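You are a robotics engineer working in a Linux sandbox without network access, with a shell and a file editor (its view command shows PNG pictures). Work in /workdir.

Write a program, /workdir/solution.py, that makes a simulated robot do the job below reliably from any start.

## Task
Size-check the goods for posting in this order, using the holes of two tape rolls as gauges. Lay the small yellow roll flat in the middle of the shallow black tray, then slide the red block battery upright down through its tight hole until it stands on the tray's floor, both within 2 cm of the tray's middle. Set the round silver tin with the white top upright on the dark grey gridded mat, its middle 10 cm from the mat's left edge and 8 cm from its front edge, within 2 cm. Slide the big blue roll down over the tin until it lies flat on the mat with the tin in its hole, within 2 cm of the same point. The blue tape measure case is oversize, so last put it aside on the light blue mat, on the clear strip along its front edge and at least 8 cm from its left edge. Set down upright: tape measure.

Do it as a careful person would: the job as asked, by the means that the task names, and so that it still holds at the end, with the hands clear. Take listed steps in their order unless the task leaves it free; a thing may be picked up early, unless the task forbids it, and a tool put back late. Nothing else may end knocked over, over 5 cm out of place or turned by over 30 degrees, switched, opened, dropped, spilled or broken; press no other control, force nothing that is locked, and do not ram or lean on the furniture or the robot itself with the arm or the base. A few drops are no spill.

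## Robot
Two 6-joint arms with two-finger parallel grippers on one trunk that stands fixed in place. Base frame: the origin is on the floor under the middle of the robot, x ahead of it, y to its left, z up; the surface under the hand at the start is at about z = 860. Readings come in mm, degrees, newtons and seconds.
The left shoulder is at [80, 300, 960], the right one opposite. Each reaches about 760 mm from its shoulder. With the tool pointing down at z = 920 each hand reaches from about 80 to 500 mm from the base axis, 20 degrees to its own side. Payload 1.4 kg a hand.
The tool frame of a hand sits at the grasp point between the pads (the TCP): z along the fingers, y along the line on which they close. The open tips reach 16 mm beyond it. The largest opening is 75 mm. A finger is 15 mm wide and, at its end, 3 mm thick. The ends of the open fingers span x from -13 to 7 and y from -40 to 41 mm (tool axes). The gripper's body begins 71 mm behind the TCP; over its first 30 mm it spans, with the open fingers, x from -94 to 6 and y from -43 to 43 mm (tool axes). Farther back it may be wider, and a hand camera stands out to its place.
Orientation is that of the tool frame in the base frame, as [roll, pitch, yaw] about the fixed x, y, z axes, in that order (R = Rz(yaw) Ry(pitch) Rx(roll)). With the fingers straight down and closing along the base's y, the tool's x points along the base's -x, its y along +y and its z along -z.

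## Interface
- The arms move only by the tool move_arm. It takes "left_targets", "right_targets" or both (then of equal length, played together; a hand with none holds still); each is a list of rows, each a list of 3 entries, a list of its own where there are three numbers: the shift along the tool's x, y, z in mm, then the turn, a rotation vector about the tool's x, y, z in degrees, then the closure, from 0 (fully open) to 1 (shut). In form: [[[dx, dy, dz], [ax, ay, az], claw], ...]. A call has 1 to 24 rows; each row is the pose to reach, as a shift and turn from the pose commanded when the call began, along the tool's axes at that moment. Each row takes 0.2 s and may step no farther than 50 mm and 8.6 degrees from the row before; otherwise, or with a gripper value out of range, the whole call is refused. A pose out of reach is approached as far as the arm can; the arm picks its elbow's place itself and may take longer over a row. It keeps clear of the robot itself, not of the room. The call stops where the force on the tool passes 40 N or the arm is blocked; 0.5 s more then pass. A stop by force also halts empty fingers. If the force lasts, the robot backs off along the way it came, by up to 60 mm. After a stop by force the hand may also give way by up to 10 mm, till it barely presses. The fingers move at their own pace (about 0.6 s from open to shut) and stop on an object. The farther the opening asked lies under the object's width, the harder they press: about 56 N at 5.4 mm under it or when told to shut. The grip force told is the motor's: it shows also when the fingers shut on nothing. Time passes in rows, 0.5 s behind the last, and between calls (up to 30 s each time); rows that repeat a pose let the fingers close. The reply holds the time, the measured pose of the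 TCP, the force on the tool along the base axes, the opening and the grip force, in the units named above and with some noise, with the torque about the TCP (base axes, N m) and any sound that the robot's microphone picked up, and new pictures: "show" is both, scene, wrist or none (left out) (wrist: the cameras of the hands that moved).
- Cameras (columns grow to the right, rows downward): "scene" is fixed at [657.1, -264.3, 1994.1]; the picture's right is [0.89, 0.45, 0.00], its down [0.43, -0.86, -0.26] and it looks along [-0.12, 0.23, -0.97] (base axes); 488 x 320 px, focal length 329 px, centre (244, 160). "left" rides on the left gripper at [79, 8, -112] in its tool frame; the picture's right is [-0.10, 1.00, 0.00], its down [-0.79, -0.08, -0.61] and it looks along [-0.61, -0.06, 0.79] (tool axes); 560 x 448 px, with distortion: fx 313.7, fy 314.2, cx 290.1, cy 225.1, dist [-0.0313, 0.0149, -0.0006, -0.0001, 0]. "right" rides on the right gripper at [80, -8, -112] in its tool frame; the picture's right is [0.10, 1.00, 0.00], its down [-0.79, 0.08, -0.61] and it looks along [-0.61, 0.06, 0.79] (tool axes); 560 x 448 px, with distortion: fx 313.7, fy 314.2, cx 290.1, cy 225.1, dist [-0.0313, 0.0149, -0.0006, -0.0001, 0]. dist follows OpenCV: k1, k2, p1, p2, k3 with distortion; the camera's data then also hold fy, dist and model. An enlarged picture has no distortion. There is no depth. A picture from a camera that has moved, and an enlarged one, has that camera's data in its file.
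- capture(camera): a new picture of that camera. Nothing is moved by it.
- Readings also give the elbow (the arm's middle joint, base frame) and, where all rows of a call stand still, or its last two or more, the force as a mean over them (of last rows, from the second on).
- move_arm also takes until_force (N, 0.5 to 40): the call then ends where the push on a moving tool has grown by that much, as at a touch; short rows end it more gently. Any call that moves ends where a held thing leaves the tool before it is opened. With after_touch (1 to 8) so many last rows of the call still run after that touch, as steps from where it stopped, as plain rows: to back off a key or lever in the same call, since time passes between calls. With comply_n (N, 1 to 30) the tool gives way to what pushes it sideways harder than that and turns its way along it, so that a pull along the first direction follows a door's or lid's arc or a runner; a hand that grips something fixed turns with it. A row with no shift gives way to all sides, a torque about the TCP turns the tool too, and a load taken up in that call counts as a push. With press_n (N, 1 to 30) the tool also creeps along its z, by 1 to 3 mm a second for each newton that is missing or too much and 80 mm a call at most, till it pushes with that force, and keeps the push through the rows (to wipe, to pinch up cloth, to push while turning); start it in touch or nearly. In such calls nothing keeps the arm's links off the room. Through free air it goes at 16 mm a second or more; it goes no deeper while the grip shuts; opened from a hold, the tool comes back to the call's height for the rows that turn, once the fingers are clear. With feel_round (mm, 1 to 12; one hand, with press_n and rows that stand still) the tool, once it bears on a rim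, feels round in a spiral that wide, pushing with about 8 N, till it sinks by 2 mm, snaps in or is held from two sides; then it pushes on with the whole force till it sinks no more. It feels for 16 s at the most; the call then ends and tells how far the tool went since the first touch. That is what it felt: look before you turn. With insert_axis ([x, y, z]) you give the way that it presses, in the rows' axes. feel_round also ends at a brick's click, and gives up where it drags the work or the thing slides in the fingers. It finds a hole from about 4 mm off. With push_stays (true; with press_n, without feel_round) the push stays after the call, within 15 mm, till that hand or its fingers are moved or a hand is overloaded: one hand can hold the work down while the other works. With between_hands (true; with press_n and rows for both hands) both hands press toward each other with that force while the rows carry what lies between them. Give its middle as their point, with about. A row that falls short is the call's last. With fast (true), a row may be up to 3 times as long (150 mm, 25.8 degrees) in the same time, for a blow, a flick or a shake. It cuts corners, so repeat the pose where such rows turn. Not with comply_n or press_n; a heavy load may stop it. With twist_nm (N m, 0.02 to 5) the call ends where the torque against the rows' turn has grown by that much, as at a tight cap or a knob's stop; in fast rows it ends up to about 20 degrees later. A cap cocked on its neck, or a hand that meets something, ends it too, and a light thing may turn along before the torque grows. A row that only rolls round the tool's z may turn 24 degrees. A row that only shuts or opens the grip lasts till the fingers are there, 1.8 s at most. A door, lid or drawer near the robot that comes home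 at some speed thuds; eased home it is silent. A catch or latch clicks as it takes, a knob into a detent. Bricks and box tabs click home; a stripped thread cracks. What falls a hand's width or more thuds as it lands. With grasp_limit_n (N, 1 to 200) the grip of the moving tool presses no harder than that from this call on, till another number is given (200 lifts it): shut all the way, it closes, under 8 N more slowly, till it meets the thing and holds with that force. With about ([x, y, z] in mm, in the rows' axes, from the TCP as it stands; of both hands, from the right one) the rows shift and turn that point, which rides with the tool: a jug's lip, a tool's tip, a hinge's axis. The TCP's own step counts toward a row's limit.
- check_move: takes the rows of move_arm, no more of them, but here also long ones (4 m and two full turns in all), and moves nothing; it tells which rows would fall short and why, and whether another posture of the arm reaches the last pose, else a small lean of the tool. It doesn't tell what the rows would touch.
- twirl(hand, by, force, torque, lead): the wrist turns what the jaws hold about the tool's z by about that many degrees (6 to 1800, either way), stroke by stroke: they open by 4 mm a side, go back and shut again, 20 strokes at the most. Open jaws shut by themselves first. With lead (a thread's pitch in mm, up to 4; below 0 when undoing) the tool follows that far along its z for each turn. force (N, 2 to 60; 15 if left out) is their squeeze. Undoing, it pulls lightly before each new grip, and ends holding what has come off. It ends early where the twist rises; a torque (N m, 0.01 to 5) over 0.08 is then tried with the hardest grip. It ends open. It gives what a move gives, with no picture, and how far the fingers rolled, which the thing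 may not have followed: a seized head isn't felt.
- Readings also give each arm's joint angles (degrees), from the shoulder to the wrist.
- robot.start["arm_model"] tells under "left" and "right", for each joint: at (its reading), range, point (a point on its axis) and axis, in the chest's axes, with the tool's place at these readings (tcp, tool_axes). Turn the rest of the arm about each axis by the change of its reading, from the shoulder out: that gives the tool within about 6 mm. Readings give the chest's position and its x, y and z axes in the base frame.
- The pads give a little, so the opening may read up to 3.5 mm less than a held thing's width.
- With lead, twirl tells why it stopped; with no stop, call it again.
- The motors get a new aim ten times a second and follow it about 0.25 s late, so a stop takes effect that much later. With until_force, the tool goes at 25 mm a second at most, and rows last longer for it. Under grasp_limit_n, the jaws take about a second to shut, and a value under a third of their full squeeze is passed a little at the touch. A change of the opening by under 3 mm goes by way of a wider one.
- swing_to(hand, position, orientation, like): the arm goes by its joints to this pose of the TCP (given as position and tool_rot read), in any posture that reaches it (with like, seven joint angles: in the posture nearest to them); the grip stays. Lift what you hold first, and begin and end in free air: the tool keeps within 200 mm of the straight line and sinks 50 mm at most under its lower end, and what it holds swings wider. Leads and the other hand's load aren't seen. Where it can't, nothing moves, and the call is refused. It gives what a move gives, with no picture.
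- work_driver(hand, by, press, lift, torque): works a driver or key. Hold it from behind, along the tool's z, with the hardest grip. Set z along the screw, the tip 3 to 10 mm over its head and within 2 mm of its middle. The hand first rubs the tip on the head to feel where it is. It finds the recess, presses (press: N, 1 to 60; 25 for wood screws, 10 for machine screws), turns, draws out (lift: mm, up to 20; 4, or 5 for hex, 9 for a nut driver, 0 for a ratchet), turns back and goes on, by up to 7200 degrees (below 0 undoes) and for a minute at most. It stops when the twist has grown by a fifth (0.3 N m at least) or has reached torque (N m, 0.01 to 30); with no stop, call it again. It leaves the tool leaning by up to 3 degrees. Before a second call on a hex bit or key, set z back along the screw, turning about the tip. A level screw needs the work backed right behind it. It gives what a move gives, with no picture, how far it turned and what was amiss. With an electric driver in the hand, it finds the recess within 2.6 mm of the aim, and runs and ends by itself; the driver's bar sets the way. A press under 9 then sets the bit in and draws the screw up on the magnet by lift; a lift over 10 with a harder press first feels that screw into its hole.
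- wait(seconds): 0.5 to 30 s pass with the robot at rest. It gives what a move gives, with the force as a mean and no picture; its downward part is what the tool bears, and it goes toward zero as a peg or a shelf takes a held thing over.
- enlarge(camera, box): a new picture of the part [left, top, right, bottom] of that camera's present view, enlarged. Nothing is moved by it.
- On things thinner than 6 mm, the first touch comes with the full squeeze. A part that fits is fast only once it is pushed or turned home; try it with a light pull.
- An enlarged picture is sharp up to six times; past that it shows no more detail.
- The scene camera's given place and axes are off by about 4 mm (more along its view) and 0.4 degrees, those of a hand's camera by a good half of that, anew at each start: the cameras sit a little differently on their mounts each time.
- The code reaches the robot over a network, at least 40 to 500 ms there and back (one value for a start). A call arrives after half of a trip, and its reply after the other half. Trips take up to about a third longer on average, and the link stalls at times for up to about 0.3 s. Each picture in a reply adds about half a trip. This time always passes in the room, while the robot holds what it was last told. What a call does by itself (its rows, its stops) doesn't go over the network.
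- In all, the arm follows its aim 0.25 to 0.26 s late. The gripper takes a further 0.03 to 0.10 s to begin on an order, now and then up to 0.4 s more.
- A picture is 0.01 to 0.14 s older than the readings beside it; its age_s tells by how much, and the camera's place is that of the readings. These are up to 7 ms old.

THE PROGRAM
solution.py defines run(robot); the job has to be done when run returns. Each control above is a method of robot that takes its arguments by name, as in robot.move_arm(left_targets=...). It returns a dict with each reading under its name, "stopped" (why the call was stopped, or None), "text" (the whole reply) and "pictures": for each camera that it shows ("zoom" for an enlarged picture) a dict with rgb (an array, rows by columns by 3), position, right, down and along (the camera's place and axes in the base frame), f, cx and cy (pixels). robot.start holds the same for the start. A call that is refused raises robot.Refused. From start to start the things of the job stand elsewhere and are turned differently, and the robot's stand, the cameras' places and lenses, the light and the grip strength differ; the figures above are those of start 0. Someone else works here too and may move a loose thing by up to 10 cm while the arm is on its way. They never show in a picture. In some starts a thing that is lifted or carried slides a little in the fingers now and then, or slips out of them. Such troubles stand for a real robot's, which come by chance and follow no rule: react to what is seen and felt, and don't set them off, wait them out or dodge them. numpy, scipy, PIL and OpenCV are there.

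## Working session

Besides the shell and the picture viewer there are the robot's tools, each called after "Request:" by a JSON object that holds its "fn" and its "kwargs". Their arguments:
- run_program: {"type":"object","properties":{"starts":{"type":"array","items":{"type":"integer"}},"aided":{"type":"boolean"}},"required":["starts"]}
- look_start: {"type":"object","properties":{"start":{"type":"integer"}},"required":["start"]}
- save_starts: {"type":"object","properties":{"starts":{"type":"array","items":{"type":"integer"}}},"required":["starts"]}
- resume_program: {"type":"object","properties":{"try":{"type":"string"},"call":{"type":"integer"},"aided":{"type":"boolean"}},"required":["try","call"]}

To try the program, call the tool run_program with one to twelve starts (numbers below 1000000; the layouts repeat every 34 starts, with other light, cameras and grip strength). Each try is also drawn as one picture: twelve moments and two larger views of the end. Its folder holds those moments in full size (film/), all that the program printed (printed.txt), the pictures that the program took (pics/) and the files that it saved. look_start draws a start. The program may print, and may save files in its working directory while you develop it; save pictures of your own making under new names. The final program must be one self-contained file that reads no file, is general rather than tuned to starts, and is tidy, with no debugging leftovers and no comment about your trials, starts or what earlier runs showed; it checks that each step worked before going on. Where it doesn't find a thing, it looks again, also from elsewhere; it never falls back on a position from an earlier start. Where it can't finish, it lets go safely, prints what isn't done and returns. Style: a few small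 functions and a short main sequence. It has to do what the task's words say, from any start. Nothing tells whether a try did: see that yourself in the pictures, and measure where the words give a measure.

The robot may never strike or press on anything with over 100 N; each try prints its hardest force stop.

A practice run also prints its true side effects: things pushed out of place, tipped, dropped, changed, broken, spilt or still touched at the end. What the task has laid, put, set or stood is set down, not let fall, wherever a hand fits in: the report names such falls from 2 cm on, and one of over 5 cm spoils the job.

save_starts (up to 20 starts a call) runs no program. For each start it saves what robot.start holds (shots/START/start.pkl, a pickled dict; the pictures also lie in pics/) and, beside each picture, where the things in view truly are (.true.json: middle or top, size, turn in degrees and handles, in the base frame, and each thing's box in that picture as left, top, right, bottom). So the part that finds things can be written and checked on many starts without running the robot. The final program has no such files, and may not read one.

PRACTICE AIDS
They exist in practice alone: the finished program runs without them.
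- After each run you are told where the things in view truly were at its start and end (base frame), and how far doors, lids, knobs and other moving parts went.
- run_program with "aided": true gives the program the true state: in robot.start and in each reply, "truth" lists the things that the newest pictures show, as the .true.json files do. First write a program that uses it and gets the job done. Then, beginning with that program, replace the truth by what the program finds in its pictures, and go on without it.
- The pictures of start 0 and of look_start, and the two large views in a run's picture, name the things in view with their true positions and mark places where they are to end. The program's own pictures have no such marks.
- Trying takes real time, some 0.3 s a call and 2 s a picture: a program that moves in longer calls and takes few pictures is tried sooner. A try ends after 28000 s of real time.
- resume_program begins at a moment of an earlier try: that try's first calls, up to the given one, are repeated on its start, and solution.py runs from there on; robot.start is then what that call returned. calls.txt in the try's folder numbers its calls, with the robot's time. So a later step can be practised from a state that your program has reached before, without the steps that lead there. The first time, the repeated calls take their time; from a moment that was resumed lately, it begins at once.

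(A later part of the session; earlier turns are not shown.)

```bash
cd /workdir; cat > tab.py <<'E'
import json,glob,os,pickle
ids=sorted(int(x) for x in os.listdir('shots'))
for nm in ['insulating tape','antistatic tray','block battery','alcohol pad tin','masking tape','tape measure','gridded bench mat','blue mat front']:
    print(nm)
    for i in ids:
        T={}
        for c in ['scene','left','right']:
            for t in json.load(open(f'shots/{i}/pics/000_{c}.true.json'))['things']:
                if t['name']==nm and (nm=='blue mat front' or 'centre' in t):
                    if not T: T=t
        print('  ',i,T.get('centre',T.get('top')),T.get('size'),T.get('yaw'),T.get('tilt'),T.get('foot_top_z'),T.get('box'))
E
python3 tab.py; python3 -c "
import pickle,os
for i in sorted(int(x) for x in os.listdir('shots')):
    d=pickle.load(open(f'shots/{i}/start.pkl','rb'))
    p=d['pictures']['scene']
    print(i,d['left_position'],d['right_position'],d['chest position'],p['position'],p['along'],p['right'],p['f'],p['rgb'].shape,d['pictures']['left']['f'])
"
```

```text
insulating tape
   0 [563.0, -150.0, 869.0] [62.0, 62.0, 19.0] -162.0 0 [860.0, 879.0] [226, 194, 244, 213]
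   1 [485.0, -176.0, 869.0] [62.0, 62.0, 19.0] 5.0 0 [860.0, 879.0] [201, 208, 221, 229]
   2 [550.0, -167.0, 869.0] [62.0, 62.0, 19.0] 46.0 0 [860.0, 879.0] [223, 204, 241, 223]
   3 [477.0, -185.0, 869.0] [62.0, 62.0, 19.0] 169.0 0 [860.0, 879.0] [270, 183, 294, 207]
   4 [485.0, -222.0, 869.0] [62.0, 62.0, 19.0] -106.0 0 [860.0, 879.0] [227, 199, 245, 215]
   5 [532.0, -158.0, 869.0] [62.0, 62.0, 19.0] -97.0 0 [860.0, 879.0] [226, 199, 245, 218]
   6 [479.0, -156.0, 869.0] [62.0, 62.0, 19.0] 114.0 0 [860.0, 879.0] [164, 138, 187, 160]
   7 [475.0, -101.0, 869.0] [62.0, 62.0, 19.0] -176.0 0 [860.0, 879.0] [190, 196, 213, 219]
   8 [527.0, -187.0, 869.0] [62.0, 62.0, 19.0] -104.0 0 [860.0, 879.0] [308, 174, 332, 198]
   9 [523.0, -102.0, 869.0] [62.0, 62.0, 19.0] -26.0 0 [860.0, 879.0] [267, 156, 282, 171]
   11 [543.0, -105.0, 869.0] [62.0, 62.0, 19.0] 45.0 0 [860.0, 879.0] [215, 195, 232, 212]
   12 [497.0, -145.0, 869.0] [62.0, 62.0, 19.0] 95.0 0 [860.0, 879.0] [202, 202, 222, 222]
   14 [479.0, -197.0, 869.0] [62.0, 62.0, 19.0] -76.0 0 [860.0, 879.0] [181, 207, 206, 231]
   15 [491.0, -178.0, 869.0] [62.0, 62.0, 19.0] -58.0 0 [860.0, 879.0] [196, 128, 214, 146]
   16 [484.0, -142.0, 869.0] [62.0, 62.0, 19.0] 101.0 0 [860.0, 879.0] [234, 99, 252, 118]
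   17 [496.0, -199.0, 869.0] [62.0, 62.0, 19.0] 53.0 0 [860.0, 879.0] [207, 204, 226, 224]
   18 [473.0, -124.0, 869.0] [62.0, 62.0, 19.0] 28.0 0 [860.0, 879.0] [248, 108, 265, 127]
   19 [472.0, -138.0, 869.0] [62.0, 62.0, 19.0] 5.0 0 [860.0, 879.0] [213, 135, 228, 151]
   20 [476.0, -175.0, 869.0] [62.0, 62.0, 19.0] -45.0 0 [860.0, 879.0] [229, 108, 249, 128]
   21 [507.0, -173.0, 869.0] [62.0, 62.0, 19.0] -94.0 0 [860.0, 879.0] [208, 129, 230, 152]
   22 [479.0, -190.0, 869.0] [62.0, 62.0, 19.0] -105.0 0 [860.0, 879.0] [238, 222, 262, 246]
   23 [497.0, -149.0, 869.0] [62.0, 62.0, 19.0] -49.0 0 [860.0, 879.0] [226, 191, 244, 209]
   24 [474.0, -153.0, 869.0] [62.0, 62.0, 19.0] 156.0 0 [860.0, 879.0] [218, 199, 236, 218]
   25 [527.0, -200.0, 869.0] [62.0, 62.0, 19.0] 157.0 0 [860.0, 879.0] [259, 112, 279, 132]
antistatic tray
   0 [530.0, -10.0, 871.0] [150.0, 110.0, 22.0] -90.0 0 [860.0, 882.0] [222, 139, 267, 189]
   1 [480.0, -10.0, 871.0] [150.0, 110.0, 22.0] -90.0 0 [860.0, 882.0] [199, 144, 241, 194]
   2 [530.0, -10.0, 871.0] [150.0, 110.0, 22.0] -90.0 0 [860.0, 882.0] [198, 147, 237, 195]
   3 [480.0, -60.0, 871.0] [150.0, 110.0, 22.0] -90.0 0 [860.0, 882.0] [205, 151, 270, 207]
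   4 [480.0, -60.0, 871.0] [150.0, 110.0, 22.0] -90.0 0 [860.0, 882.0] [201, 142, 241, 190]
   5 [480.0, -10.0, 871.0] [150.0, 110.0, 22.0] -90.0 0 [860.0, 882.0] [191, 148, 231, 196]
   6 [480.0, -10.0, 871.0] [150.0, 110.0, 22.0] -90.0 0 [860.0, 882.0] [190, 143, 254, 200]
   7 [480.0, 40.0, 871.0] [150.0, 110.0, 22.0] -90.0 0 [860.0, 882.0] [212, 151, 275, 211]
   8 [480.0, -60.0, 871.0] [150.0, 110.0, 22.0] -90.0 0 [860.0, 882.0] [241, 169, 302, 219]
   9 [530.0, 40.0, 871.0] [150.0, 110.0, 22.0] -90.0 0 [860.0, 882.0] [222, 149, 258, 176]
   11 [530.0, 40.0, 871.0] [150.0, 110.0, 22.0] -90.0 0 [860.0, 882.0] [213, 143, 252, 189]
   12 [480.0, -10.0, 871.0] [150.0, 110.0, 22.0] -90.0 0 [860.0, 882.0] [190, 146, 227, 193]
   14 [480.0, -60.0, 871.0] [150.0, 110.0, 22.0] -90.0 0 [860.0, 882.0] [202, 156, 270, 221]
   15 [480.0, -10.0, 871.0] [150.0, 110.0, 22.0] -90.0 0 [860.0, 882.0] [225, 105, 271, 141]
   16 [480.0, -10.0, 871.0] [150.0, 110.0, 22.0] -90.0 0 [860.0, 882.0] [229, 123, 266, 170]
   17 [480.0, -60.0, 871.0] [150.0, 110.0, 22.0] -90.0 0 [860.0, 882.0] [198, 149, 236, 196]
   18 [480.0, 40.0, 871.0] [150.0, 110.0, 22.0] -90.0 0 [860.0, 882.0] [245, 138, 286, 187]
   19 [480.0, -10.0, 871.0] [150.0, 110.0, 22.0] -90.0 0 [860.0, 882.0] [230, 119, 273, 154]
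   20 [480.0, -10.0, 871.0] [150.0, 110.0, 22.0] -90.0 0 [860.0, 882.0] [240, 131, 297, 190]
   21 [480.0, -10.0, 871.0] [150.0, 110.0, 22.0] -90.0 0 [860.0, 882.0] [237, 138, 303, 201]
   22 [480.0, -60.0, 871.0] [150.0, 110.0, 22.0] -90.0 0 [860.0, 882.0] [196, 162, 256, 226]
   23 [480.0, -10.0, 871.0] [150.0, 110.0, 22.0] -90.0 0 [860.0, 882.0] [225, 140, 268, 188]
   24 [480.0, -10.0, 871.0] [150.0, 110.0, 22.0] -90.0 0 [860.0, 882.0] [200, 147, 238, 193]
   25 [530.0, -60.0, 871.0] [150.0, 110.0, 22.0] -90.0 0 [860.0, 882.0] [252, 139, 291, 187]
block battery
   0 [458.0, -341.0, 884.0] [26.0, 18.0, 48.0] 90.0 0 [860.0, 908.0] None
   1 [550.0, -227.0, 884.0] [26.0, 18.0, 48.0] 6.0 0 [860.0, 908.0] [223, 234, 232, 242]
   2 [582.0, -271.0, 884.0] [26.0, 18.0, 48.0] 106.0 0 [860.0, 908.0] [244, 238, 252, 248]
   3 [547.0, -257.0, 884.0] [26.0, 18.0, 48.0] -108.0 0 [860.0, 908.0] [310, 171, 324, 185]
   4 [551.0, -206.0, 884.0] [26.0, 18.0, 48.0] 16.0 0 [860.0, 908.0] [248, 192, 257, 202]
   5 [442.0, -141.0, 884.0] [26.0, 18.0, 48.0] -67.0 0 [860.0, 908.0] [204, 205, 213, 215]
   6 [422.0, -249.0, 884.0] [26.0, 18.0, 48.0] 174.0 0 [860.0, 908.0] [149, 109, 162, 123]
   7 [499.0, -252.0, 884.0] [26.0, 18.0, 48.0] 87.0 0 [860.0, 908.0] [153, 241, 167, 252]
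   8 [415.0, -301.0, 884.0] [26.0, 18.0, 48.0] -134.0 0 [860.0, 908.0] None
   9 [439.0, -185.0, 884.0] [26.0, 18.0, 48.0] -133.0 0 [860.0, 908.0] [290, 181, 299, 189]
   11 [580.0, -187.0, 884.0] [26.0, 18.0, 48.0] -173.0 0 [860.0, 908.0] [221, 225, 230, 232]
   12 [445.0, -226.0, 884.0] [26.0, 18.0, 48.0] 6.0 0 [860.0, 908.0] [187, 235, 198, 241]
   14 [550.0, -339.0, 884.0] [26.0, 18.0, 48.0] 10.0 0 [860.0, 908.0] [155, 270, 170, 282]
   15 [520.0, -262.0, 884.0] [26.0, 18.0, 48.0] -177.0 0 [860.0, 908.0] [179, 143, 188, 154]
   16 [428.0, -254.0, 884.0] [26.0, 18.0, 48.0] -81.0 0 [860.0, 908.0] [253, 68, 260, 81]
   17 [419.0, -250.0, 884.0] [26.0, 18.0, 48.0] 102.0 0 [860.0, 908.0] [186, 221, 194, 231]
   18 [522.0, -229.0, 884.0] [26.0, 18.0, 48.0] -173.0 0 [860.0, 908.0] [232, 86, 240, 96]
   19 [396.0, -200.0, 884.0] [26.0, 18.0, 48.0] 145.0 0 [860.0, 908.0] [197, 124, 204, 134]
   20 [520.0, -266.0, 884.0] [26.0, 18.0, 48.0] 46.0 0 [860.0, 908.0] [207, 94, 215, 108]
   21 [402.0, -301.0, 884.0] [26.0, 18.0, 48.0] 173.0 0 [860.0, 908.0] [204, 78, 215, 93]
   22 [500.0, -355.0, 884.0] [26.0, 18.0, 48.0] 113.0 0 [860.0, 908.0] [284, 278, 298, 290]
   23 [363.0, -252.0, 884.0] [26.0, 18.0, 48.0] 98.0 0 [860.0, 908.0] [183, 205, 192, 213]
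   24 [371.0, -200.0, 884.0] [26.0, 18.0, 48.0] -35.0 0 [860.0, 908.0] [196, 225, 206, 233]
   25 [531.0, -279.0, 884.0] [26.0, 18.0, 48.0] 51.0 0 [860.0, 908.0] [262, 91, 271, 105]
alcohol pad tin
   0 [548.0, 353.0, 871.0] [60.0, 58.0, 23.0] 97.0 0 [860.0, 883.0] [284, 73, 301, 90]
   1 [526.0, 312.0, 871.0] [60.0, 58.0, 23.0] -110.0 0 [860.0, 883.0] [244, 75, 262, 93]
   2 [568.0, 324.0, 871.0] [60.0, 58.0, 23.0] -25.0 0 [860.0, 883.0] [201, 74, 218, 91]
   3 [512.0, 290.0, 871.0] [60.0, 58.0, 23.0] 0.0 0 [860.0, 883.0] [110, 115, 133, 137]
   4 [480.0, 287.0, 871.0] [60.0, 58.0, 23.0] -70.0 0 [860.0, 883.0] [187, 75, 202, 92]
   5 [483.0, 346.0, 871.0] [60.0, 58.0, 23.0] -163.0 0 [860.0, 883.0] [190, 76, 199, 91]
   6 [527.0, 353.0, 871.0] [60.0, 58.0, 23.0] -124.0 0 [860.0, 883.0] [322, 237, 346, 256]
   7 [469.0, 406.0, 871.0] [60.0, 58.0, 23.0] -103.0 0 [860.0, 883.0] [335, 96, 352, 115]
   8 [506.0, 282.0, 871.0] [60.0, 58.0, 23.0] 5.0 0 [860.0, 883.0] [143, 149, 164, 163]
   9 [570.0, 316.0, 871.0] [60.0, 58.0, 23.0] 143.0 0 [860.0, 883.0] [166, 145, 182, 160]
   11 [549.0, 390.0, 871.0] [60.0, 58.0, 23.0] -45.0 0 [860.0, 883.0] [258, 76, 273, 92]
   12 [468.0, 282.0, 871.0] [60.0, 58.0, 23.0] 171.0 0 [860.0, 883.0] [202, 78, 219, 95]
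   14 [481.0, 246.0, 871.0] [60.0, 58.0, 23.0] 32.0 0 [860.0, 883.0] [314, 112, 337, 134]
   15 [462.0, 319.0, 871.0] [60.0, 58.0, 23.0] -160.0 0 [860.0, 883.0] [321, 93, 338, 106]
   16 [520.0, 337.0, 871.0] [60.0, 58.0, 23.0] 170.0 0 [860.0, 883.0] [235, 249, 254, 265]
   17 [494.0, 251.0, 871.0] [60.0, 58.0, 23.0] 103.0 0 [860.0, 883.0] [225, 83, 242, 100]
   18 [466.0, 391.0, 871.0] [60.0, 58.0, 23.0] 147.0 0 [860.0, 883.0] [285, 255, 304, 274]
   19 [461.0, 289.0, 871.0] [60.0, 58.0, 23.0] -6.0 0 [860.0, 883.0] None
   20 [472.0, 349.0, 871.0] [60.0, 58.0, 23.0] -99.0 0 [860.0, 883.0] [334, 253, 357, 272]
   21 [506.0, 294.0, 871.0] [60.0, 58.0, 23.0] 175.0 0 [860.0, 883.0] [341, 238, 365, 261]
   22 [506.0, 283.0, 871.0] [60.0, 58.0, 23.0] -90.0 0 [860.0, 883.0] [169, 86, 186, 106]
   23 [470.0, 340.0, 871.0] [60.0, 58.0, 23.0] 113.0 0 [860.0, 883.0] [281, 81, 289, 94]
   24 [504.0, 345.0, 871.0] [60.0, 58.0, 23.0] -113.0 0 [860.0, 883.0] [198, 78, 211, 94]
   25 [520.0, 286.0, 871.0] [60.0, 58.0, 23.0] -111.0 0 [860.0, 883.0] [272, 267, 292, 290]
masking tape
   0 [532.0, 167.0, 872.0] [112.0, 112.0, 25.0] 135.0 0 [860.0, 885.0] [251, 106, 283, 137]
   1 [476.0, 164.0, 872.0] [112.0, 112.0, 25.0] -74.0 0 [860.0, 885.0] [213, 104, 247, 137]
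   2 [518.0, 195.0, 872.0] [112.0, 112.0, 25.0] -68.0 0 [860.0, 885.0] [187, 101, 219, 133]
   3 [473.0, 139.0, 872.0] [112.0, 112.0, 25.0] 4.0 0 [860.0, 885.0] [145, 136, 188, 178]
   4 [478.0, 139.0, 872.0] [112.0, 112.0, 25.0] 97.0 0 [860.0, 885.0] [189, 102, 220, 132]
   5 [505.0, 195.0, 872.0] [112.0, 112.0, 25.0] -6.0 0 [860.0, 885.0] [189, 102, 220, 133]
   6 [488.0, 164.0, 872.0] [112.0, 112.0, 25.0] 14.0 0 [860.0, 885.0] [257, 180, 298, 221]
   7 [490.0, 247.0, 872.0] [112.0, 112.0, 25.0] 148.0 0 [860.0, 885.0] [284, 126, 324, 162]
   8 [496.0, 109.0, 872.0] [112.0, 112.0, 25.0] 171.0 0 [860.0, 885.0] [191, 155, 232, 197]
   9 [514.0, 193.0, 872.0] [112.0, 112.0, 25.0] -92.0 0 [860.0, 885.0] [189, 152, 217, 180]
   11 [517.0, 201.0, 872.0] [112.0, 112.0, 25.0] -87.0 0 [860.0, 885.0] [228, 111, 257, 140]
   12 [480.0, 180.0, 872.0] [112.0, 112.0, 25.0] -90.0 0 [860.0, 885.0] [194, 97, 229, 131]
   14 [491.0, 104.0, 872.0] [112.0, 112.0, 25.0] 172.0 0 [860.0, 885.0] [266, 134, 309, 177]
   15 [465.0, 158.0, 872.0] [112.0, 112.0, 25.0] -8.0 0 [860.0, 885.0] [274, 94, 305, 123]
   16 [498.0, 152.0, 872.0] [112.0, 112.0, 25.0] -99.0 0 [860.0, 885.0] [229, 178, 264, 214]
   17 [496.0, 102.0, 872.0] [112.0, 112.0, 25.0] 83.0 0 [860.0, 885.0] [212, 113, 244, 145]
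   18 [489.0, 222.0, 872.0] [112.0, 112.0, 25.0] -136.0 0 [860.0, 885.0] [259, 199, 292, 231]
   19 [483.0, 160.0, 872.0] [112.0, 112.0, 25.0] 89.0 0 [860.0, 885.0] [278, 112, 306, 141]
   20 [454.0, 151.0, 872.0] [112.0, 112.0, 25.0] -175.0 0 [860.0, 885.0] [288, 180, 328, 219]
   21 [480.0, 180.0, 872.0] [112.0, 112.0, 25.0] -90.0 0 [860.0, 885.0] [303, 192, 347, 235]
   22 [463.0, 133.0, 872.0] [112.0, 112.0, 25.0] 122.0 0 [860.0, 885.0] [167, 123, 207, 161]
   23 [467.0, 163.0, 872.0] [112.0, 112.0, 25.0] 63.0 0 [860.0, 885.0] [248, 108, 277, 138]
   24 [471.0, 196.0, 872.0] [112.0, 112.0, 25.0] -69.0 0 [860.0, 885.0] [189, 106, 219, 136]
   25 [544.0, 121.0, 872.0] [112.0, 112.0, 25.0] 82.0 0 [860.0, 885.0] [251, 201, 290, 240]
tape measure
   0 [546.0, -395.0, 893.0] [72.0, 32.0, 67.0] -71.0 1 [860.0, 927.0] [187, 257, 203, 281]
   1 [448.0, -351.0, 893.0] [72.0, 32.0, 67.0] 115.0 1 [860.0, 927.0] [178, 258, 195, 284]
   2 [526.0, -355.0, 893.0] [72.0, 32.0, 67.0] 126.0 1 [860.0, 927.0] [226, 262, 248, 285]
   3 [485.0, -457.0, 893.0] [72.0, 32.0, 67.0] 47.0 1 [860.0, 927.0] [371, 210, 400, 241]
   4 [455.0, -442.0, 893.0] [72.0, 32.0, 67.0] -70.0 1 [860.0, 927.0] [238, 263, 258, 287]
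   5 [494.0, -372.0, 893.0] [72.0, 32.0, 67.0] 113.0 1 [860.0, 927.0] [231, 264, 251, 288]
   6 [508.0, -377.0, 893.0] [72.0, 32.0, 67.0] -57.0 1 [860.0, 927.0] [86, 113, 116, 132]
   7 [485.0, -362.0, 893.0] [72.0, 32.0, 67.0] -45.0 1 [860.0, 927.0] [111, 262, 129, 281]
   8 [505.0, -298.0, 893.0] [72.0, 32.0, 67.0] 45.0 1 [860.0, 927.0] [346, 187, 372, 201]
   9 [536.0, -327.0, 893.0] [72.0, 32.0, 67.0] -93.0 1 [860.0, 927.0] [320, 156, 340, 166]
   11 [516.0, -372.0, 893.0] [72.0, 32.0, 67.0] 166.0 1 [860.0, 927.0] [181, 268, 203, 283]
   12 [509.0, -336.0, 893.0] [72.0, 32.0, 67.0] -8.0 1 [860.0, 927.0] [199, 270, 225, 286]
   14 [474.0, -339.0, 893.0] [72.0, 32.0, 67.0] -179.0 1 [860.0, 927.0] [131, 236, 160, 266]
   15 [445.0, -334.0, 893.0] [72.0, 32.0, 67.0] -51.0 1 [860.0, 927.0] [149, 124, 170, 146]
   16 [498.0, -306.0, 893.0] [72.0, 32.0, 67.0] -4.0 1 [860.0, 927.0] [224, 51, 246, 68]
   17 [478.0, -377.0, 893.0] [72.0, 32.0, 67.0] -58.0 1 [860.0, 927.0] [192, 257, 211, 283]
   18 [506.0, -361.0, 893.0] [72.0, 32.0, 67.0] -81.0 1 [860.0, 927.0] [225, 50, 240, 67]
   19 [467.0, -394.0, 893.0] [72.0, 32.0, 67.0] 143.0 1 [860.0, 927.0] [149, 149, 163, 169]
   20 [485.0, -331.0, 893.0] [72.0, 32.0, 67.0] -156.0 1 [860.0, 927.0] [199, 73, 215, 94]
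   21 [462.0, -287.0, 893.0] [72.0, 32.0, 67.0] 94.0 1 [860.0, 927.0] [186, 90, 213, 116]
   22 [448.0, -288.0, 893.0] [72.0, 32.0, 67.0] 146.0 1 [860.0, 927.0] [246, 263, 274, 280]
   23 [468.0, -428.0, 893.0] [72.0, 32.0, 67.0] -64.0 1 [860.0, 927.0] [183, 260, 197, 283]
   24 [499.0, -400.0, 893.0] [72.0, 32.0, 67.0] 19.0 1 [860.0, 927.0] [242, 269, 265, 290]
   25 [514.0, -464.0, 893.0] [72.0, 32.0, 67.0] -144.0 1 [860.0, 927.0] [257, 36, 279, 60]
gridded bench mat
   0 [844.0, 63.0, 861.0] [600.0, 450.0, 2.0] -90.0 0 [860.0, 862.0] [239, 89, 421, 297]
   1 [794.0, 63.0, 861.0] [600.0, 450.0, 2.0] -90.0 0 [860.0, 862.0] [233, 75, 394, 271]
   2 [844.0, 63.0, 861.0] [600.0, 450.0, 2.0] -90.0 0 [860.0, 862.0] [222, 50, 383, 230]
   3 [794.0, 13.0, 861.0] [600.0, 450.0, 2.0] -90.0 0 [860.0, 862.0] [123, 0, 371, 175]
   4 [794.0, 13.0, 861.0] [600.0, 450.0, 2.0] -90.0 0 [860.0, 862.0] [215, 42, 382, 218]
   5 [794.0, 63.0, 861.0] [600.0, 450.0, 2.0] -90.0 0 [860.0, 862.0] [212, 50, 376, 228]
   6 [794.0, 63.0, 861.0] [600.0, 450.0, 2.0] -90.0 0 [860.0, 862.0] [57, 166, 329, 320]
   7 [794.0, 113.0, 861.0] [600.0, 450.0, 2.0] -90.0 0 [860.0, 862.0] [196, 134, 427, 320]
   8 [794.0, 13.0, 861.0] [600.0, 450.0, 2.0] -90.0 0 [860.0, 862.0] [149, 6, 375, 179]
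   9 [844.0, 113.0, 861.0] [600.0, 450.0, 2.0] -90.0 0 [860.0, 862.0] [152, 32, 295, 141]
   11 [844.0, 113.0, 861.0] [600.0, 450.0, 2.0] -90.0 0 [860.0, 862.0] [236, 86, 393, 270]
   12 [794.0, 63.0, 861.0] [600.0, 450.0, 2.0] -90.0 0 [860.0, 862.0] [234, 67, 380, 248]
   14 [794.0, 13.0, 861.0] [600.0, 450.0, 2.0] -90.0 0 [860.0, 862.0] [186, 136, 435, 320]
   15 [794.0, 63.0, 861.0] [600.0, 450.0, 2.0] -90.0 0 [860.0, 862.0] [195, 121, 398, 290]
   16 [794.0, 63.0, 861.0] [600.0, 450.0, 2.0] -90.0 0 [860.0, 862.0] [89, 85, 229, 277]
   17 [794.0, 13.0, 861.0] [600.0, 450.0, 2.0] -90.0 0 [860.0, 862.0] [235, 81, 376, 261]
   18 [794.0, 113.0, 861.0] [600.0, 450.0, 2.0] -90.0 0 [860.0, 862.0] [100, 107, 265, 310]
   19 [794.0, 63.0, 861.0] [600.0, 450.0, 2.0] -90.0 0 [860.0, 862.0] [204, 134, 381, 286]
   20 [794.0, 63.0, 861.0] [600.0, 450.0, 2.0] -90.0 0 [860.0, 862.0] [75, 120, 319, 320]
   21 [794.0, 63.0, 861.0] [600.0, 450.0, 2.0] -90.0 0 [860.0, 862.0] [73, 144, 358, 320]
   22 [794.0, 13.0, 861.0] [600.0, 450.0, 2.0] -90.0 0 [860.0, 862.0] [190, 19, 425, 246]
   23 [794.0, 63.0, 861.0] [600.0, 450.0, 2.0] -90.0 0 [860.0, 862.0] [244, 93, 403, 282]
   24 [794.0, 63.0, 861.0] [600.0, 450.0, 2.0] -90.0 0 [860.0, 862.0] [219, 55, 379, 224]
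   25 [844.0, 13.0, 861.0] [600.0, 450.0, 2.0] -90.0 0 [860.0, 862.0] [91, 100, 248, 297]
blue mat front
   0 [677.0, -25.0, 864.0] [250.0, 52.0] -90.0 None None None
   1 [627.0, -25.0, 864.0] [250.0, 52.0] -90.0 None None None
   2 [677.0, -25.0, 864.0] [250.0, 52.0] -90.0 None None None
   3 [627.0, -75.0, 864.0] [250.0, 52.0] -90.0 None None None
   4 [627.0, -75.0, 864.0] [250.0, 52.0] -90.0 None None None
   5 [627.0, -25.0, 864.0] [250.0, 52.0] -90.0 None None None
   6 [627.0, -25.0, 864.0] [250.0, 52.0] -90.0 None None None
   7 [627.0, 25.0, 864.0] [250.0, 52.0] -90.0 None None None
   8 [627.0, -75.0, 864.0] [250.0, 52.0] -90.0 None None None
   9 [677.0, 25.0, 864.0] [250.0, 52.0] -90.0 None None None
   11 [677.0, 25.0, 864.0] [250.0, 52.0] -90.0 None None None
   12 [627.0, -25.0, 864.0] [250.0, 52.0] -90.0 None None None
   14 [627.0, -75.0, 864.0] [250.0, 52.0] -90.0 None None None
   15 [627.0, -25.0, 864.0] [250.0, 52.0] -90.0 None None None
   16 [627.0, -25.0, 864.0] [250.0, 52.0] -90.0 None None None
   17 [627.0, -75.0, 864.0] [250.0, 52.0] -90.0 None None None
   18 [627.0, 25.0, 864.0] [250.0, 52.0] -90.0 None None None
   19 [627.0, -25.0, 864.0] [250.0, 52.0] -90.0 None None None
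   20 [627.0, -25.0, 864.0] [250.0, 52.0] -90.0 None None None
   21 [627.0, -25.0, 864.0] [250.0, 52.0] -90.0 None None None
   22 [627.0, -75.0, 864.0] [250.0, 52.0] -90.0 None None None
   23 [627.0, -25.0, 864.0] [250.0, 52.0] -90.0 None None None
   24 [627.0, -25.0, 864.0] [250.0, 52.0] -90.0 None None None
   25 [677.0, -75.0, 864.0] [250.0, 52.0] -90.0 None None None
0 [394.1, 298.5, 886.9] [397.7, -300.9, 885.3] [-0.1, 0.1, 960.1] [ 657.1 -264.3 1994.1] [-0.1172  0.2337 -0.9652] [0.8939 0.4482 0.    ] 329.1 (320, 488, 3) 313.7
1 [396.7, 300.6, 885.1] [306.6, -299.5, 884.2] [-0.1, -0.1, 960.0] [ 631.4 -350.2 2262. ] [-0.054  0.264 -0.963] [0.9797 0.2004 0.    ] 439.6 (320, 488, 3) 313.7
2 [398.7, 302.9, 887.3] [396.5, -299.5, 885.3] [0.1, -0.2, 960.2] [ 572.3 -234.3 1945.1] [ 0.0495  0.2223 -0.9737] [ 0.9761 -0.2174  0.    ] 314.0 (320, 488, 3) 313.7
3 [399.6, 300.4, 886.1] [397.0, -300.6, 885.8] [0.1, 0.0, 960.2] [ 274.4 -149.4 1958.5] [ 0.2278  0.0814 -0.9703] [ 0.3364 -0.9417  0.    ] 417.3 (320, 488, 3) 313.7
4 [393.9, 302.7, 888.3] [397.3, -299.8, 885.3] [-0.1, -0.1, 960.2] [ 469.3 -366.2 1982.2] [ 0.0876  0.2588 -0.962 ] [ 0.9472 -0.3208  0.    ] 318.7 (320, 488, 3) 313.7
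5 [397.2, 299.7, 885.3] [394.7, -300.0, 885.1] [-0.0, 0.1, 960.1] [ 520.3 -293.2 1968.3] [ 0.0698  0.2602 -0.963 ] [ 0.9659 -0.2591  0.    ] 317.8 (320, 488, 3) 313.7
6 [397.2, 300.6, 884.8] [302.7, -299.7, 884.2] [-0.0, -0.1, 959.9] [ 605.3  116.1 1982.5] [-0.157  -0.0758 -0.9847] [-0.4349  0.9005  0.    ] 399.3 (320, 488, 3) 313.7
7 [398.2, 299.8, 886.2] [397.6, -301.8, 885.1] [0.1, -0.1, 960.0] [ 654.   -84.8 2018.6] [-0.1871  0.1322 -0.9734] [0.577  0.8168 0.    ] 413.4 (320, 488, 3) 313.7
8 [399.7, 300.9, 886.6] [397.3, -300.5, 885.6] [-0.2, 0.0, 960.0] [ 276.8  -29.2 1910.2] [ 0.2518  0.0522 -0.9664] [ 0.2031 -0.9792  0.    ] 389.6 (320, 488, 3) 313.7
9 [395.9, 301.3, 886.2] [397.6, -303.0, 885.0] [0.0, 0.1, 960.0] [ 549.2   -3.4 1940.4] [-0.0087  0.0141 -0.9999] [ 0.     -0.9999 -0.0141] 260.2 (320, 488, 3) 313.7
11 [396.9, 302.7, 886.6] [398.6, -299.7, 885.6] [0.1, -0.0, 959.9] [ 621.8  -87.7 1991.4] [-0.0478  0.1463 -0.9881] [0.9505 0.3108 0.    ] 295.4 (320, 488, 3) 313.7
12 [397.6, 300.0, 886.3] [395.0, -299.9, 885.5] [0.2, 0.0, 960.1] [ 588.6 -246.4 1941.1] [-0.0074  0.2477 -0.9688] [0.9996 0.0297 0.    ] 341.8 (320, 488, 3) 313.7
14 [398.8, 299.6, 885.9] [306.8, -299.6, 884.7] [-0.2, -0.0, 959.9] [ 658.1 -167.4 1963.5] [-0.204   0.1527 -0.967 ] [0.5992 0.8006 0.    ] 420.3 (320, 488, 3) 313.7
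15 [397.1, 300.3, 885.3] [306.8, -302.9, 884.4] [-0.2, 0.1, 960.0] [ 956.  -162.8 1931. ] [-0.2986  0.0869 -0.9504] [0.2793 0.9602 0.    ] 310.0 (320, 488, 3) 313.7
16 [397.5, 298.4, 885.4] [306.7, -298.7, 884.3] [-0.0, -0.0, 959.9] [ 507.5  315.8 2279.3] [-0.0154 -0.1991 -0.9799] [-0.997   0.0769  0.    ] 439.6 (320, 488, 3) 313.7
17 [394.5, 298.0, 881.2] [306.3, -298.0, 884.2] [0.0, -0.1, 960.0] [ 607.4 -319.3 1948.4] [-0.0342  0.2826 -0.9586] [0.9928 0.1201 0.    ] 325.9 (320, 488, 3) 313.7
18 [398.2, 297.7, 885.8] [397.7, -302.3, 884.9] [-0.3, -0.0, 960.1] [ 602.6  274.4 2348.6] [-0.0396 -0.1729 -0.9841] [-0.9748  0.2232  0.    ] 439.6 (320, 488, 3) 313.7
19 [397.2, 298.5, 886.2] [398.6, -299.9, 885.5] [0.1, -0.0, 960.1] [ 727.1 -104.4 1995.1] [-0.1448  0.04   -0.9887] [0.2665 0.9638 0.    ] 284.4 (320, 488, 3) 313.7
20 [397.7, 299.2, 886.3] [397.6, -299.1, 884.8] [0.0, 0.0, 960.1] [ 730.   221.9 1972.7] [-0.1643 -0.2416 -0.9564] [-0.8269  0.5624  0.    ] 384.3 (320, 488, 3) 313.7
21 [398.2, 300.5, 885.6] [307.1, -299.9, 884.4] [-0.2, 0.0, 959.9] [ 734.7  118.4 1954.7] [-0.2077 -0.1764 -0.9622] [-0.6474  0.7621  0.    ] 406.5 (320, 488, 3) 313.7
22 [398.2, 299.0, 884.7] [305.4, -297.9, 884.0] [-0.0, -0.0, 960.0] [ 397.9 -298.4 1910.1] [ 0.1642  0.2692 -0.949 ] [ 0.8538 -0.5207  0.    ] 378.6 (320, 488, 3) 313.7
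23 [398.0, 299.8, 885.9] [399.2, -302.6, 885.1] [-0.0, 0.0, 960.1] [ 616.6 -328.4 2002.5] [-0.1229  0.2738 -0.9539] [0.9124 0.4094 0.    ] 322.7 (320, 488, 3) 313.7
24 [396.1, 297.5, 887.2] [399.4, -303.0, 885.7] [0.1, -0.0, 960.0] [ 491.7 -325.  1946.8] [ 0.0794  0.2923 -0.953 ] [ 0.965  -0.2621  0.    ] 307.8 (320, 488, 3) 313.7
25 [396.1, 300.9, 885.2] [396.9, -299.1, 885.0] [0.1, -0.0, 960.1] [ 623.7  271.5 1981.9] [-0.0116 -0.2924 -0.9562] [-0.9992  0.0396  0.    ] 368.4 (320, 488, 3) 313.7
```

```bash
cd /workdir; mkdir -p v; python3 -c "
import pickle,os,cv2,numpy as np
ids=sorted(int(x) for x in os.listdir('shots'))
ims=[]
for i in ids:
    d=pickle.load(open(f'shots/{i}/start.pkl','rb'))
    im=d['pictures']['scene']['rgb'][:,:,::-1].copy()
    cv2.putText(im,str(i),(5,20),0,0.7,(0,255,255),2)
    ims.append(cv2.resize(im,(488,320)))
for k in range(2):
    s=ims[k*12:k*12+12]
    cv2.imwrite(f'v/sheet{k}.png',np.vstack([np.hstack(s[r*3:r*3+3]) for r in range(4)]))
d=pickle.load(open(f'shots/0/start.pkl','rb'))
cv2.imwrite('v/s0.png',cv2.resize(d['pictures']['scene']['rgb'][:,:,::-1],None,fx=3,fy=3,interpolation=cv2.INTER_CUBIC))
"
```

```text
(no output)
```

View /workdir/v/sheet0.png

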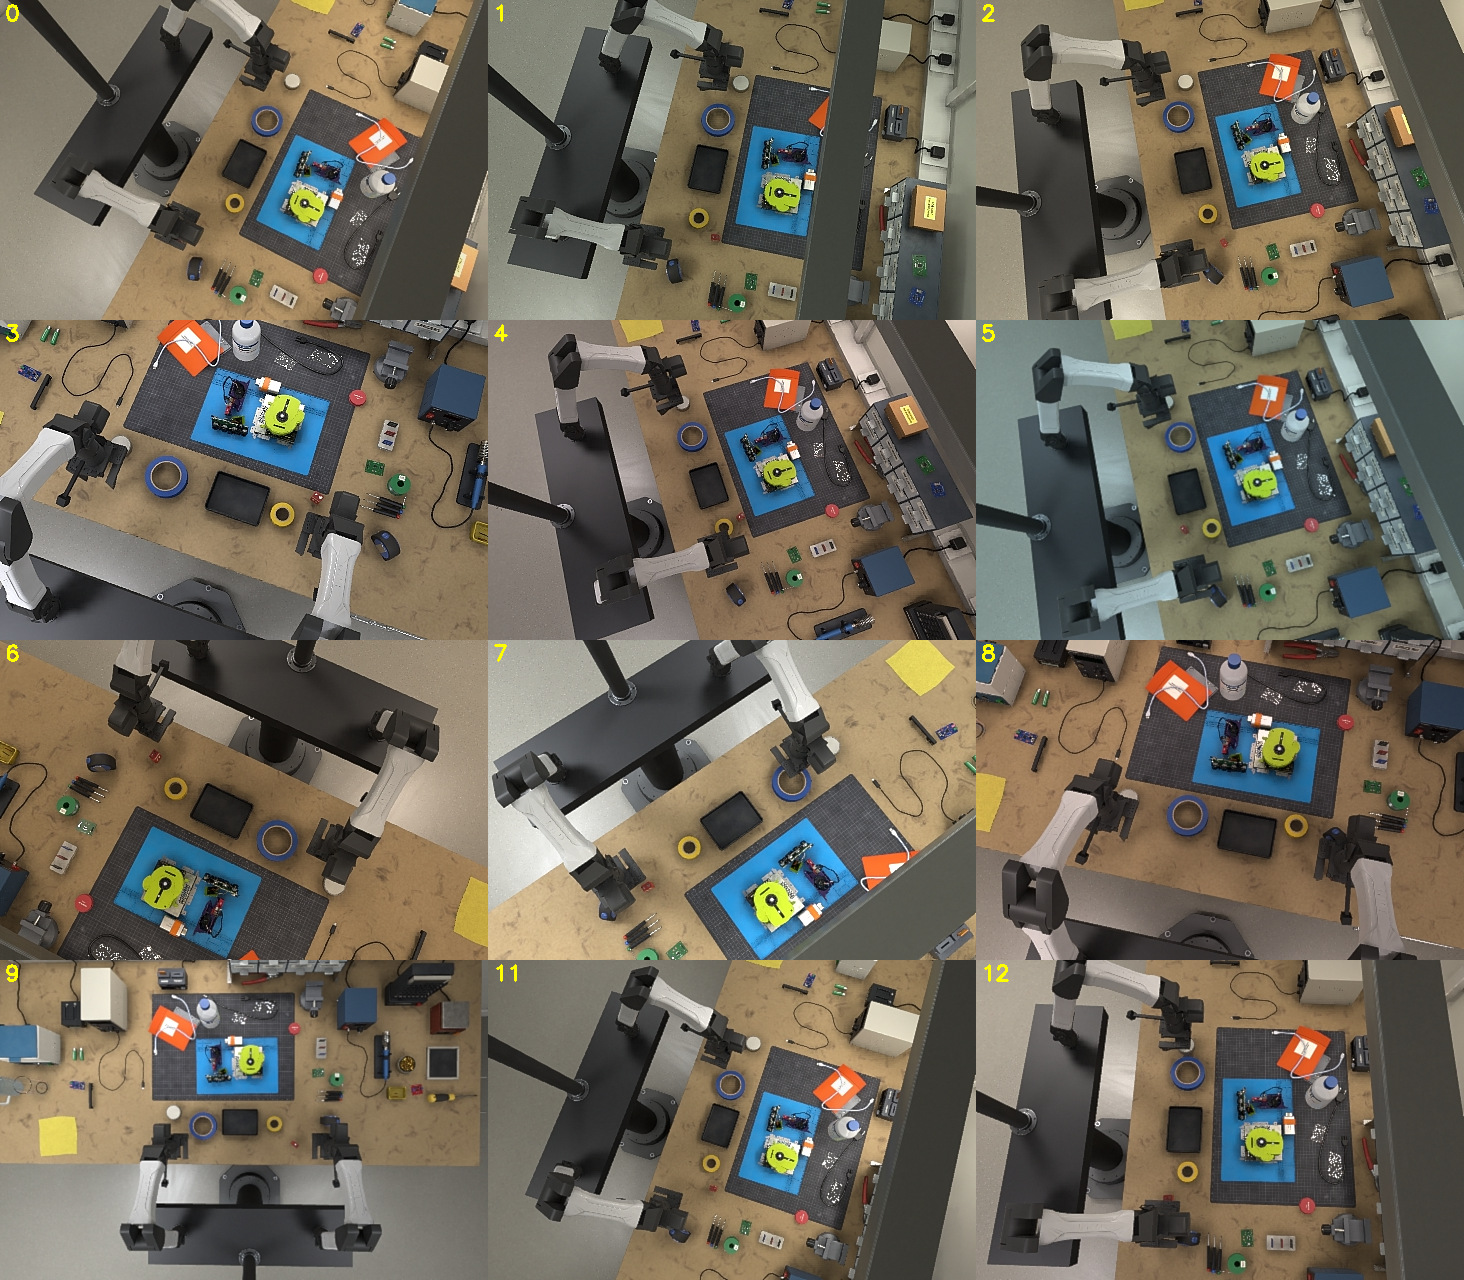

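View /workdir/v/s0.png

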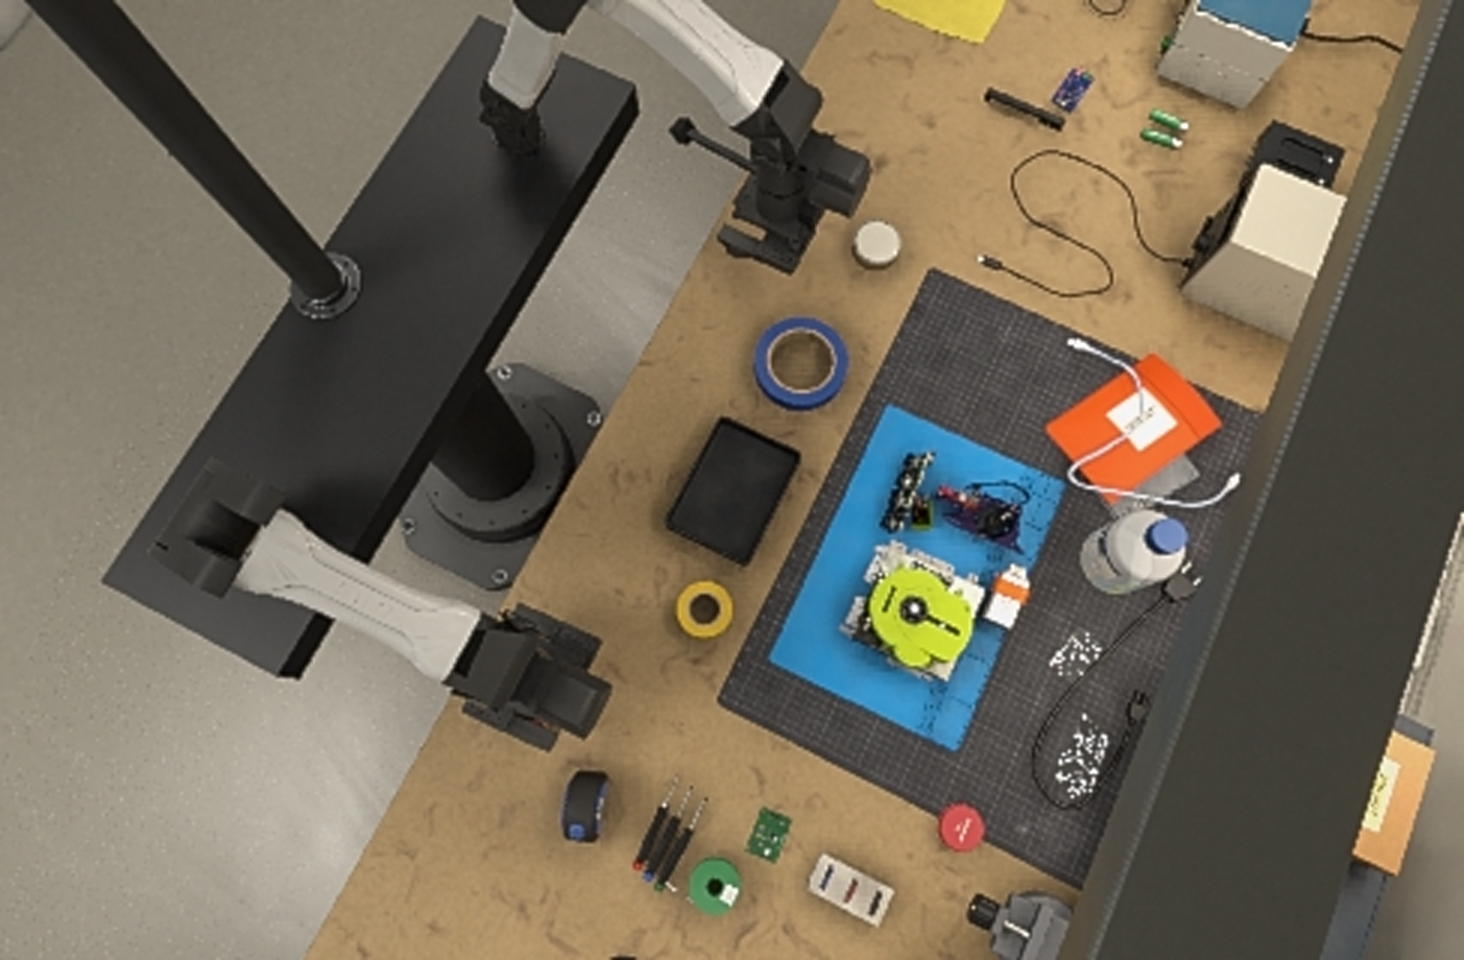

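```bash
cd /workdir; cat > kin.py <<'E'
import numpy as np, pickle
from scipy.spatial.transform import Rotation as Rot
from scipy.optimize import least_squares
IDX=[0,1,3,4,5,6]
class Arm:
    def __init__(s,start,side):
        m=start['arm_model'][side]
        s.at=np.array(m['at'])[IDX]; s.rng=np.array(m['range'])[IDX]
        c=np.array(start['chest position'])
        s.pt=np.array(m['point'])[IDX]+c; s.ax=np.array(m['axis'])[IDX]; s.ax/=np.linalg.norm(s.ax,axis=1)[:,None]
        s.p=np.array(m['tcp'])+c; s.R=Rot.from_matrix(np.array(m['tool_axes']).T).as_matrix()
    def fk(s,q,full=False):
        R=np.eye(3);t=np.zeros(3);P=[];A=[]
        for i in range(6):
            P.append(R@s.pt[i]+t);A.append(R@s.ax[i])
            Ri=Rot.from_rotvec(s.ax[i]*np.radians(q[i]-s.at[i])).as_matrix()
            t=t+R@(s.pt[i]-Ri@s.pt[i]);R=R@Ri
        if full: return R@s.p+t,R@s.R,np.array(P),np.array(A)
        return R@s.p+t,R@s.R
    def ik(s,p,R,q0=None):
        q=(s.at if q0 is None else np.array(q0,float)).copy()
        for it in range(80):
            pp,RR,P,A=s.fk(q,True)
            e=np.r_[p-pp,200*Rot.from_matrix(R@RR.T).as_rotvec()]
            if np.abs(e).max()<.05:break
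            J=np.vstack([np.cross(A,pp-P).T,200*A.T])
            d=np.degrees(np.linalg.solve(J.T@J+25*np.eye(6),J.T@e))
            d*=min(1,15/np.abs(d).max())
            q=np.clip(q+d,s.rng[:,0],s.rng[:,1])
        return q,np.linalg.norm(e)
def rot(yaw,tilt):
    return Rot.from_euler('z',yaw,degrees=True).as_matrix()@Rot.from_euler('y',-tilt,degrees=True).as_matrix()@np.diag([-1.,1,-1])
if __name__=='__main__':
    st=pickle.load(open('shots/0/start.pkl','rb'))
    A={s:Arm(st,s) for s in('left','right')}
    for nm,side,p in [('tray far','right',(530,40,900)),('tray far hi','right',(530,40,940)),('tray near','right',(480,-60,900)),('tin far','left',(699,313,875)),('tin far','left',(699,213,910)),('tin near','left',(649,263,875)),('tm','right',(677,-65,905)),('tm','right',(627,-150,905))]:
        a=A[side];b=np.array([60,300 if side=='left' else -300])
        az=np.degrees(np.arctan2(p[1]-b[1],p[0]-b[0]))
        print(nm,p,'r',np.hypot(p[0]-b[0],p[1]-b[1]).round(),'az',az.round())
        for dy in(0,30,60,90,115,140):
            ok=[]
            for t in range(-60,75,5):
                q,e=a.ik(np.array(p,float),rot(az+dy,t))
                if e<1: ok.append((t,int(q[2])))
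            print('   dyaw',dy,ok[:4],ok[-1:])
E
python3 kin.py
```

```text
tray far (530, 40, 900) r 580.0 az 36.0
   dyaw 0 [(30, 34), (35, 53), (40, 65), (45, 75)] [(70, 106)]
   dyaw 30 [(35, 42), (40, 55), (45, 65), (50, 74)] [(70, 98)]
   dyaw 60 [(50, 30), (55, 41), (60, 49), (65, 56)] [(70, 63)]
   dyaw 90 [] []
   dyaw 115 [(-50, 36), (-45, 29), (-40, 13)] [(-40, 13)]
   dyaw 140 [] []
tray far hi (530, 40, 940) r 580.0 az 36.0
   dyaw 0 [(35, 41), (40, 57), (45, 68), (50, 77)] [(70, 104)]
   dyaw 30 [(35, 22), (40, 45), (45, 58), (50, 68)] [(70, 95)]
   dyaw 60 [(55, 25), (60, 40), (65, 49), (70, 57)] [(70, 57)]
   dyaw 90 [] []
   dyaw 115 [(-55, 33), (-50, 23)] [(-50, 23)]
   dyaw 140 [] []
tray near (480, -60, 900) r 484.0 az 30.0
   dyaw 0 [(10, 42), (15, 56), (20, 67), (25, 77)] [(70, 133)]
   dyaw 30 [(10, 42), (15, 55), (20, 65), (25, 73)] [(70, 125)]
   dyaw 60 [(5, 31), (10, 42), (15, 50), (20, 56)] [(70, 97)]
   dyaw 90 [(-25, 37), (-20, 39), (-15, 40), (-10, 41)] [(30, 39)]
   dyaw 115 [(-60, 87), (-55, 86), (-50, 84), (-45, 83)] [(10, 43)]
   dyaw 140 [] []
tin far (699, 313, 875) r 639.0 az 1.0
   dyaw 0 [(40, 23), (45, 47), (50, 60), (55, 69)] [(70, 88)]
   dyaw 30 [(45, 26), (50, 46), (55, 57), (60, 65)] [(70, 78)]
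   dyaw 60 [] []
   dyaw 90 [] []
   dyaw 115 [] []
   dyaw 140 [] []
tin far (699, 213, 910) r 645.0 az -8.0
   dyaw 0 [(45, 32), (50, 51), (55, 62), (60, 71)] [(70, 84)]
   dyaw 30 [(50, 31), (55, 48), (60, 59), (65, 67)] [(70, 73)]
   dyaw 60 [] []
   dyaw 90 [] []
   dyaw 115 [] []
   dyaw 140 [] []
tin near (649, 263, 875) r 590.0 az -4.0
   dyaw 0 [(30, 32), (35, 51), (40, 64), (45, 73)] [(70, 104)]
   dyaw 30 [(35, 40), (40, 54), (45, 64), (50, 73)] [(70, 96)]
   dyaw 60 [(50, 25), (55, 38), (60, 47), (65, 54)] [(70, 60)]
   dyaw 90 [] []
   dyaw 115 [(-50, 28), (-45, 11)] [(-45, 11)]
   dyaw 140 [] []
tm (677, -65, 905) r 660.0 az 21.0
   dyaw 0 [(50, 40), (55, 54), (60, 64), (65, 72)] [(70, 78)]
   dyaw 30 [(55, 36), (60, 50), (65, 59), (70, 67)] [(70, 67)]
   dyaw 60 [] []
   dyaw 90 [] []
   dyaw 115 [] []
   dyaw 140 [] []
tm (627, -150, 905) r 587.0 az 15.0
   dyaw 0 [(30, 21), (35, 47), (40, 61), (45, 71)] [(70, 104)]
   dyaw 30 [(35, 34), (40, 50), (45, 61), (50, 70)] [(70, 95)]
   dyaw 60 [(55, 34), (60, 44), (65, 52), (70, 59)] [(70, 59)]
   dyaw 90 [] []
   dyaw 115 [] []
   dyaw 140 [] []
```

```bash
cd /workdir; cat > base.py <<'E'
import numpy as np, cv2, pickle
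from scipy.spatial.transform import Rotation as Rot
LOG=[]
def log(tag,r):
    LOG.append((tag,{k:v for k,v in r.items()})); return r
def dump(): pickle.dump(LOG,open('log.pkl','wb'))
def rot(yaw,tilt):
    return Rot.from_euler('z',yaw,degrees=True).as_matrix()@Rot.from_euler('y',-tilt,degrees=True).as_matrix()@np.diag([-1.,1,-1])
def pose(r,s): return np.array(r[s+'_position'],float),Rot.from_euler('xyz',r[s+'_tool_rot'],degrees=True).as_matrix()
class B:
    def __init__(s,robot): s.robot=robot; s.r=robot.start; s.claw={'left':0,'right':0}
    def go(s,side,p,R=None,step=30,show=None,hold=1,tag='go',**kw):
        p0,R0=pose(s.r,side); R=R0 if R is None else R
        d=R0.T@(np.array(p,float)-p0); a=np.degrees(Rot.from_matrix(R0.T@R).as_rotvec())
        n=int(max(1,np.ceil(np.linalg.norm(d)/step),np.ceil(np.linalg.norm(a)/7)))
        n=min(n,24-hold)
        rows=[[(d*min(k,n)/n).tolist(),(a*min(k,n)/n).tolist(),s.claw[side]] for k in range(1,n+1+hold)]
        if show: kw['show']=show
        s.r=log(tag,s.robot.move_arm(**{side+'_targets':rows},**kw))
        p1,R1=pose(s.r,side)
        print(tag,side,np.round(p,1),'err',(p1-p).round(1),np.degrees(Rot.from_matrix(R1@R.T).as_rotvec()).round(1),s.r[side+'_contact_force'],s.r[side+'_width'],s.r['stopped'],s.r['clock'])
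        return s.r
def proj(c,P):
    d=np.array(P,float)-c['position']
    return np.array([c['cx']+c['f']*(d@c['right'])/(d@c['along']),c['cy']+c['f']*(d@c['down'])/(d@c['along'])])
E
cat > exp1.py <<'E'
def run(robot):
    b=B(robot); log('start',robot.start)
    for s,g in(('left',1),('right',-1)):
        p,R=pose(b.r,s); b.go(s,p+[0,0,130],rot(0,0))
        b.go(s,[200,g*560,1030],rot(g*60,0))
    r=log('scene',robot.capture(camera='scene')); print(r['text']); c=r['pictures']['scene']
    T={t['name']:t for t in r['truth']['things'] if 'centre' in t} if isinstance(r['truth'],dict) else {t['name']:t for t in r['truth'] if 'centre' in t}
    for n in ['insulating tape','block battery','alcohol pad tin','masking tape','tape measure']:
        u=proj(c,T[n]['centre']); r=log('zoom '+n,robot.enlarge(camera='scene',box=[int(u[0]-30),int(u[1]-30),int(u[0]+30),int(u[1]+30)]))
        print(r['text'],r['pictures']['zoom']['rgb'].shape,r['pictures']['zoom']['f'])
    for w in (100,200,300):
        u=proj(c,[600,0,860]); r=log('zoom %d'%w,robot.enlarge(camera='scene',box=[int(u[0]-w/2),int(u[1]-w/2),int(u[0]+w/2),int(u[1]+w/2)]))
        print(r['text'],r['pictures']['zoom']['rgb'].shape,r['pictures']['zoom']['f'])
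    for s,g in(('right',-1),('left',1)):
        b.go(s,[400,g*300,1030],rot(0,0),show='both')
        for p,y,t in [([400,g*300,1000],0,-20),([440,g*200,980],-g*15,10),([460,g*150,960],-g*20,25),([500,g*100,960],-g*25,35),([600,g*250,960],0,45),([660,g*250,930],0,48),([450,g*300,960],g*40,20),([450,g*300,960],-g*40,20)]:
            b.go(s,p,rot(y,t),show='both')
        b.go(s,[400,g*300,1030],rot(0,0))
        b.go(s,[200,g*560,1030],rot(g*60,0))
    print(b.r['text'])
    dump()
E
cat base.py exp1.py > solution.py
```

```text
(no output)
```

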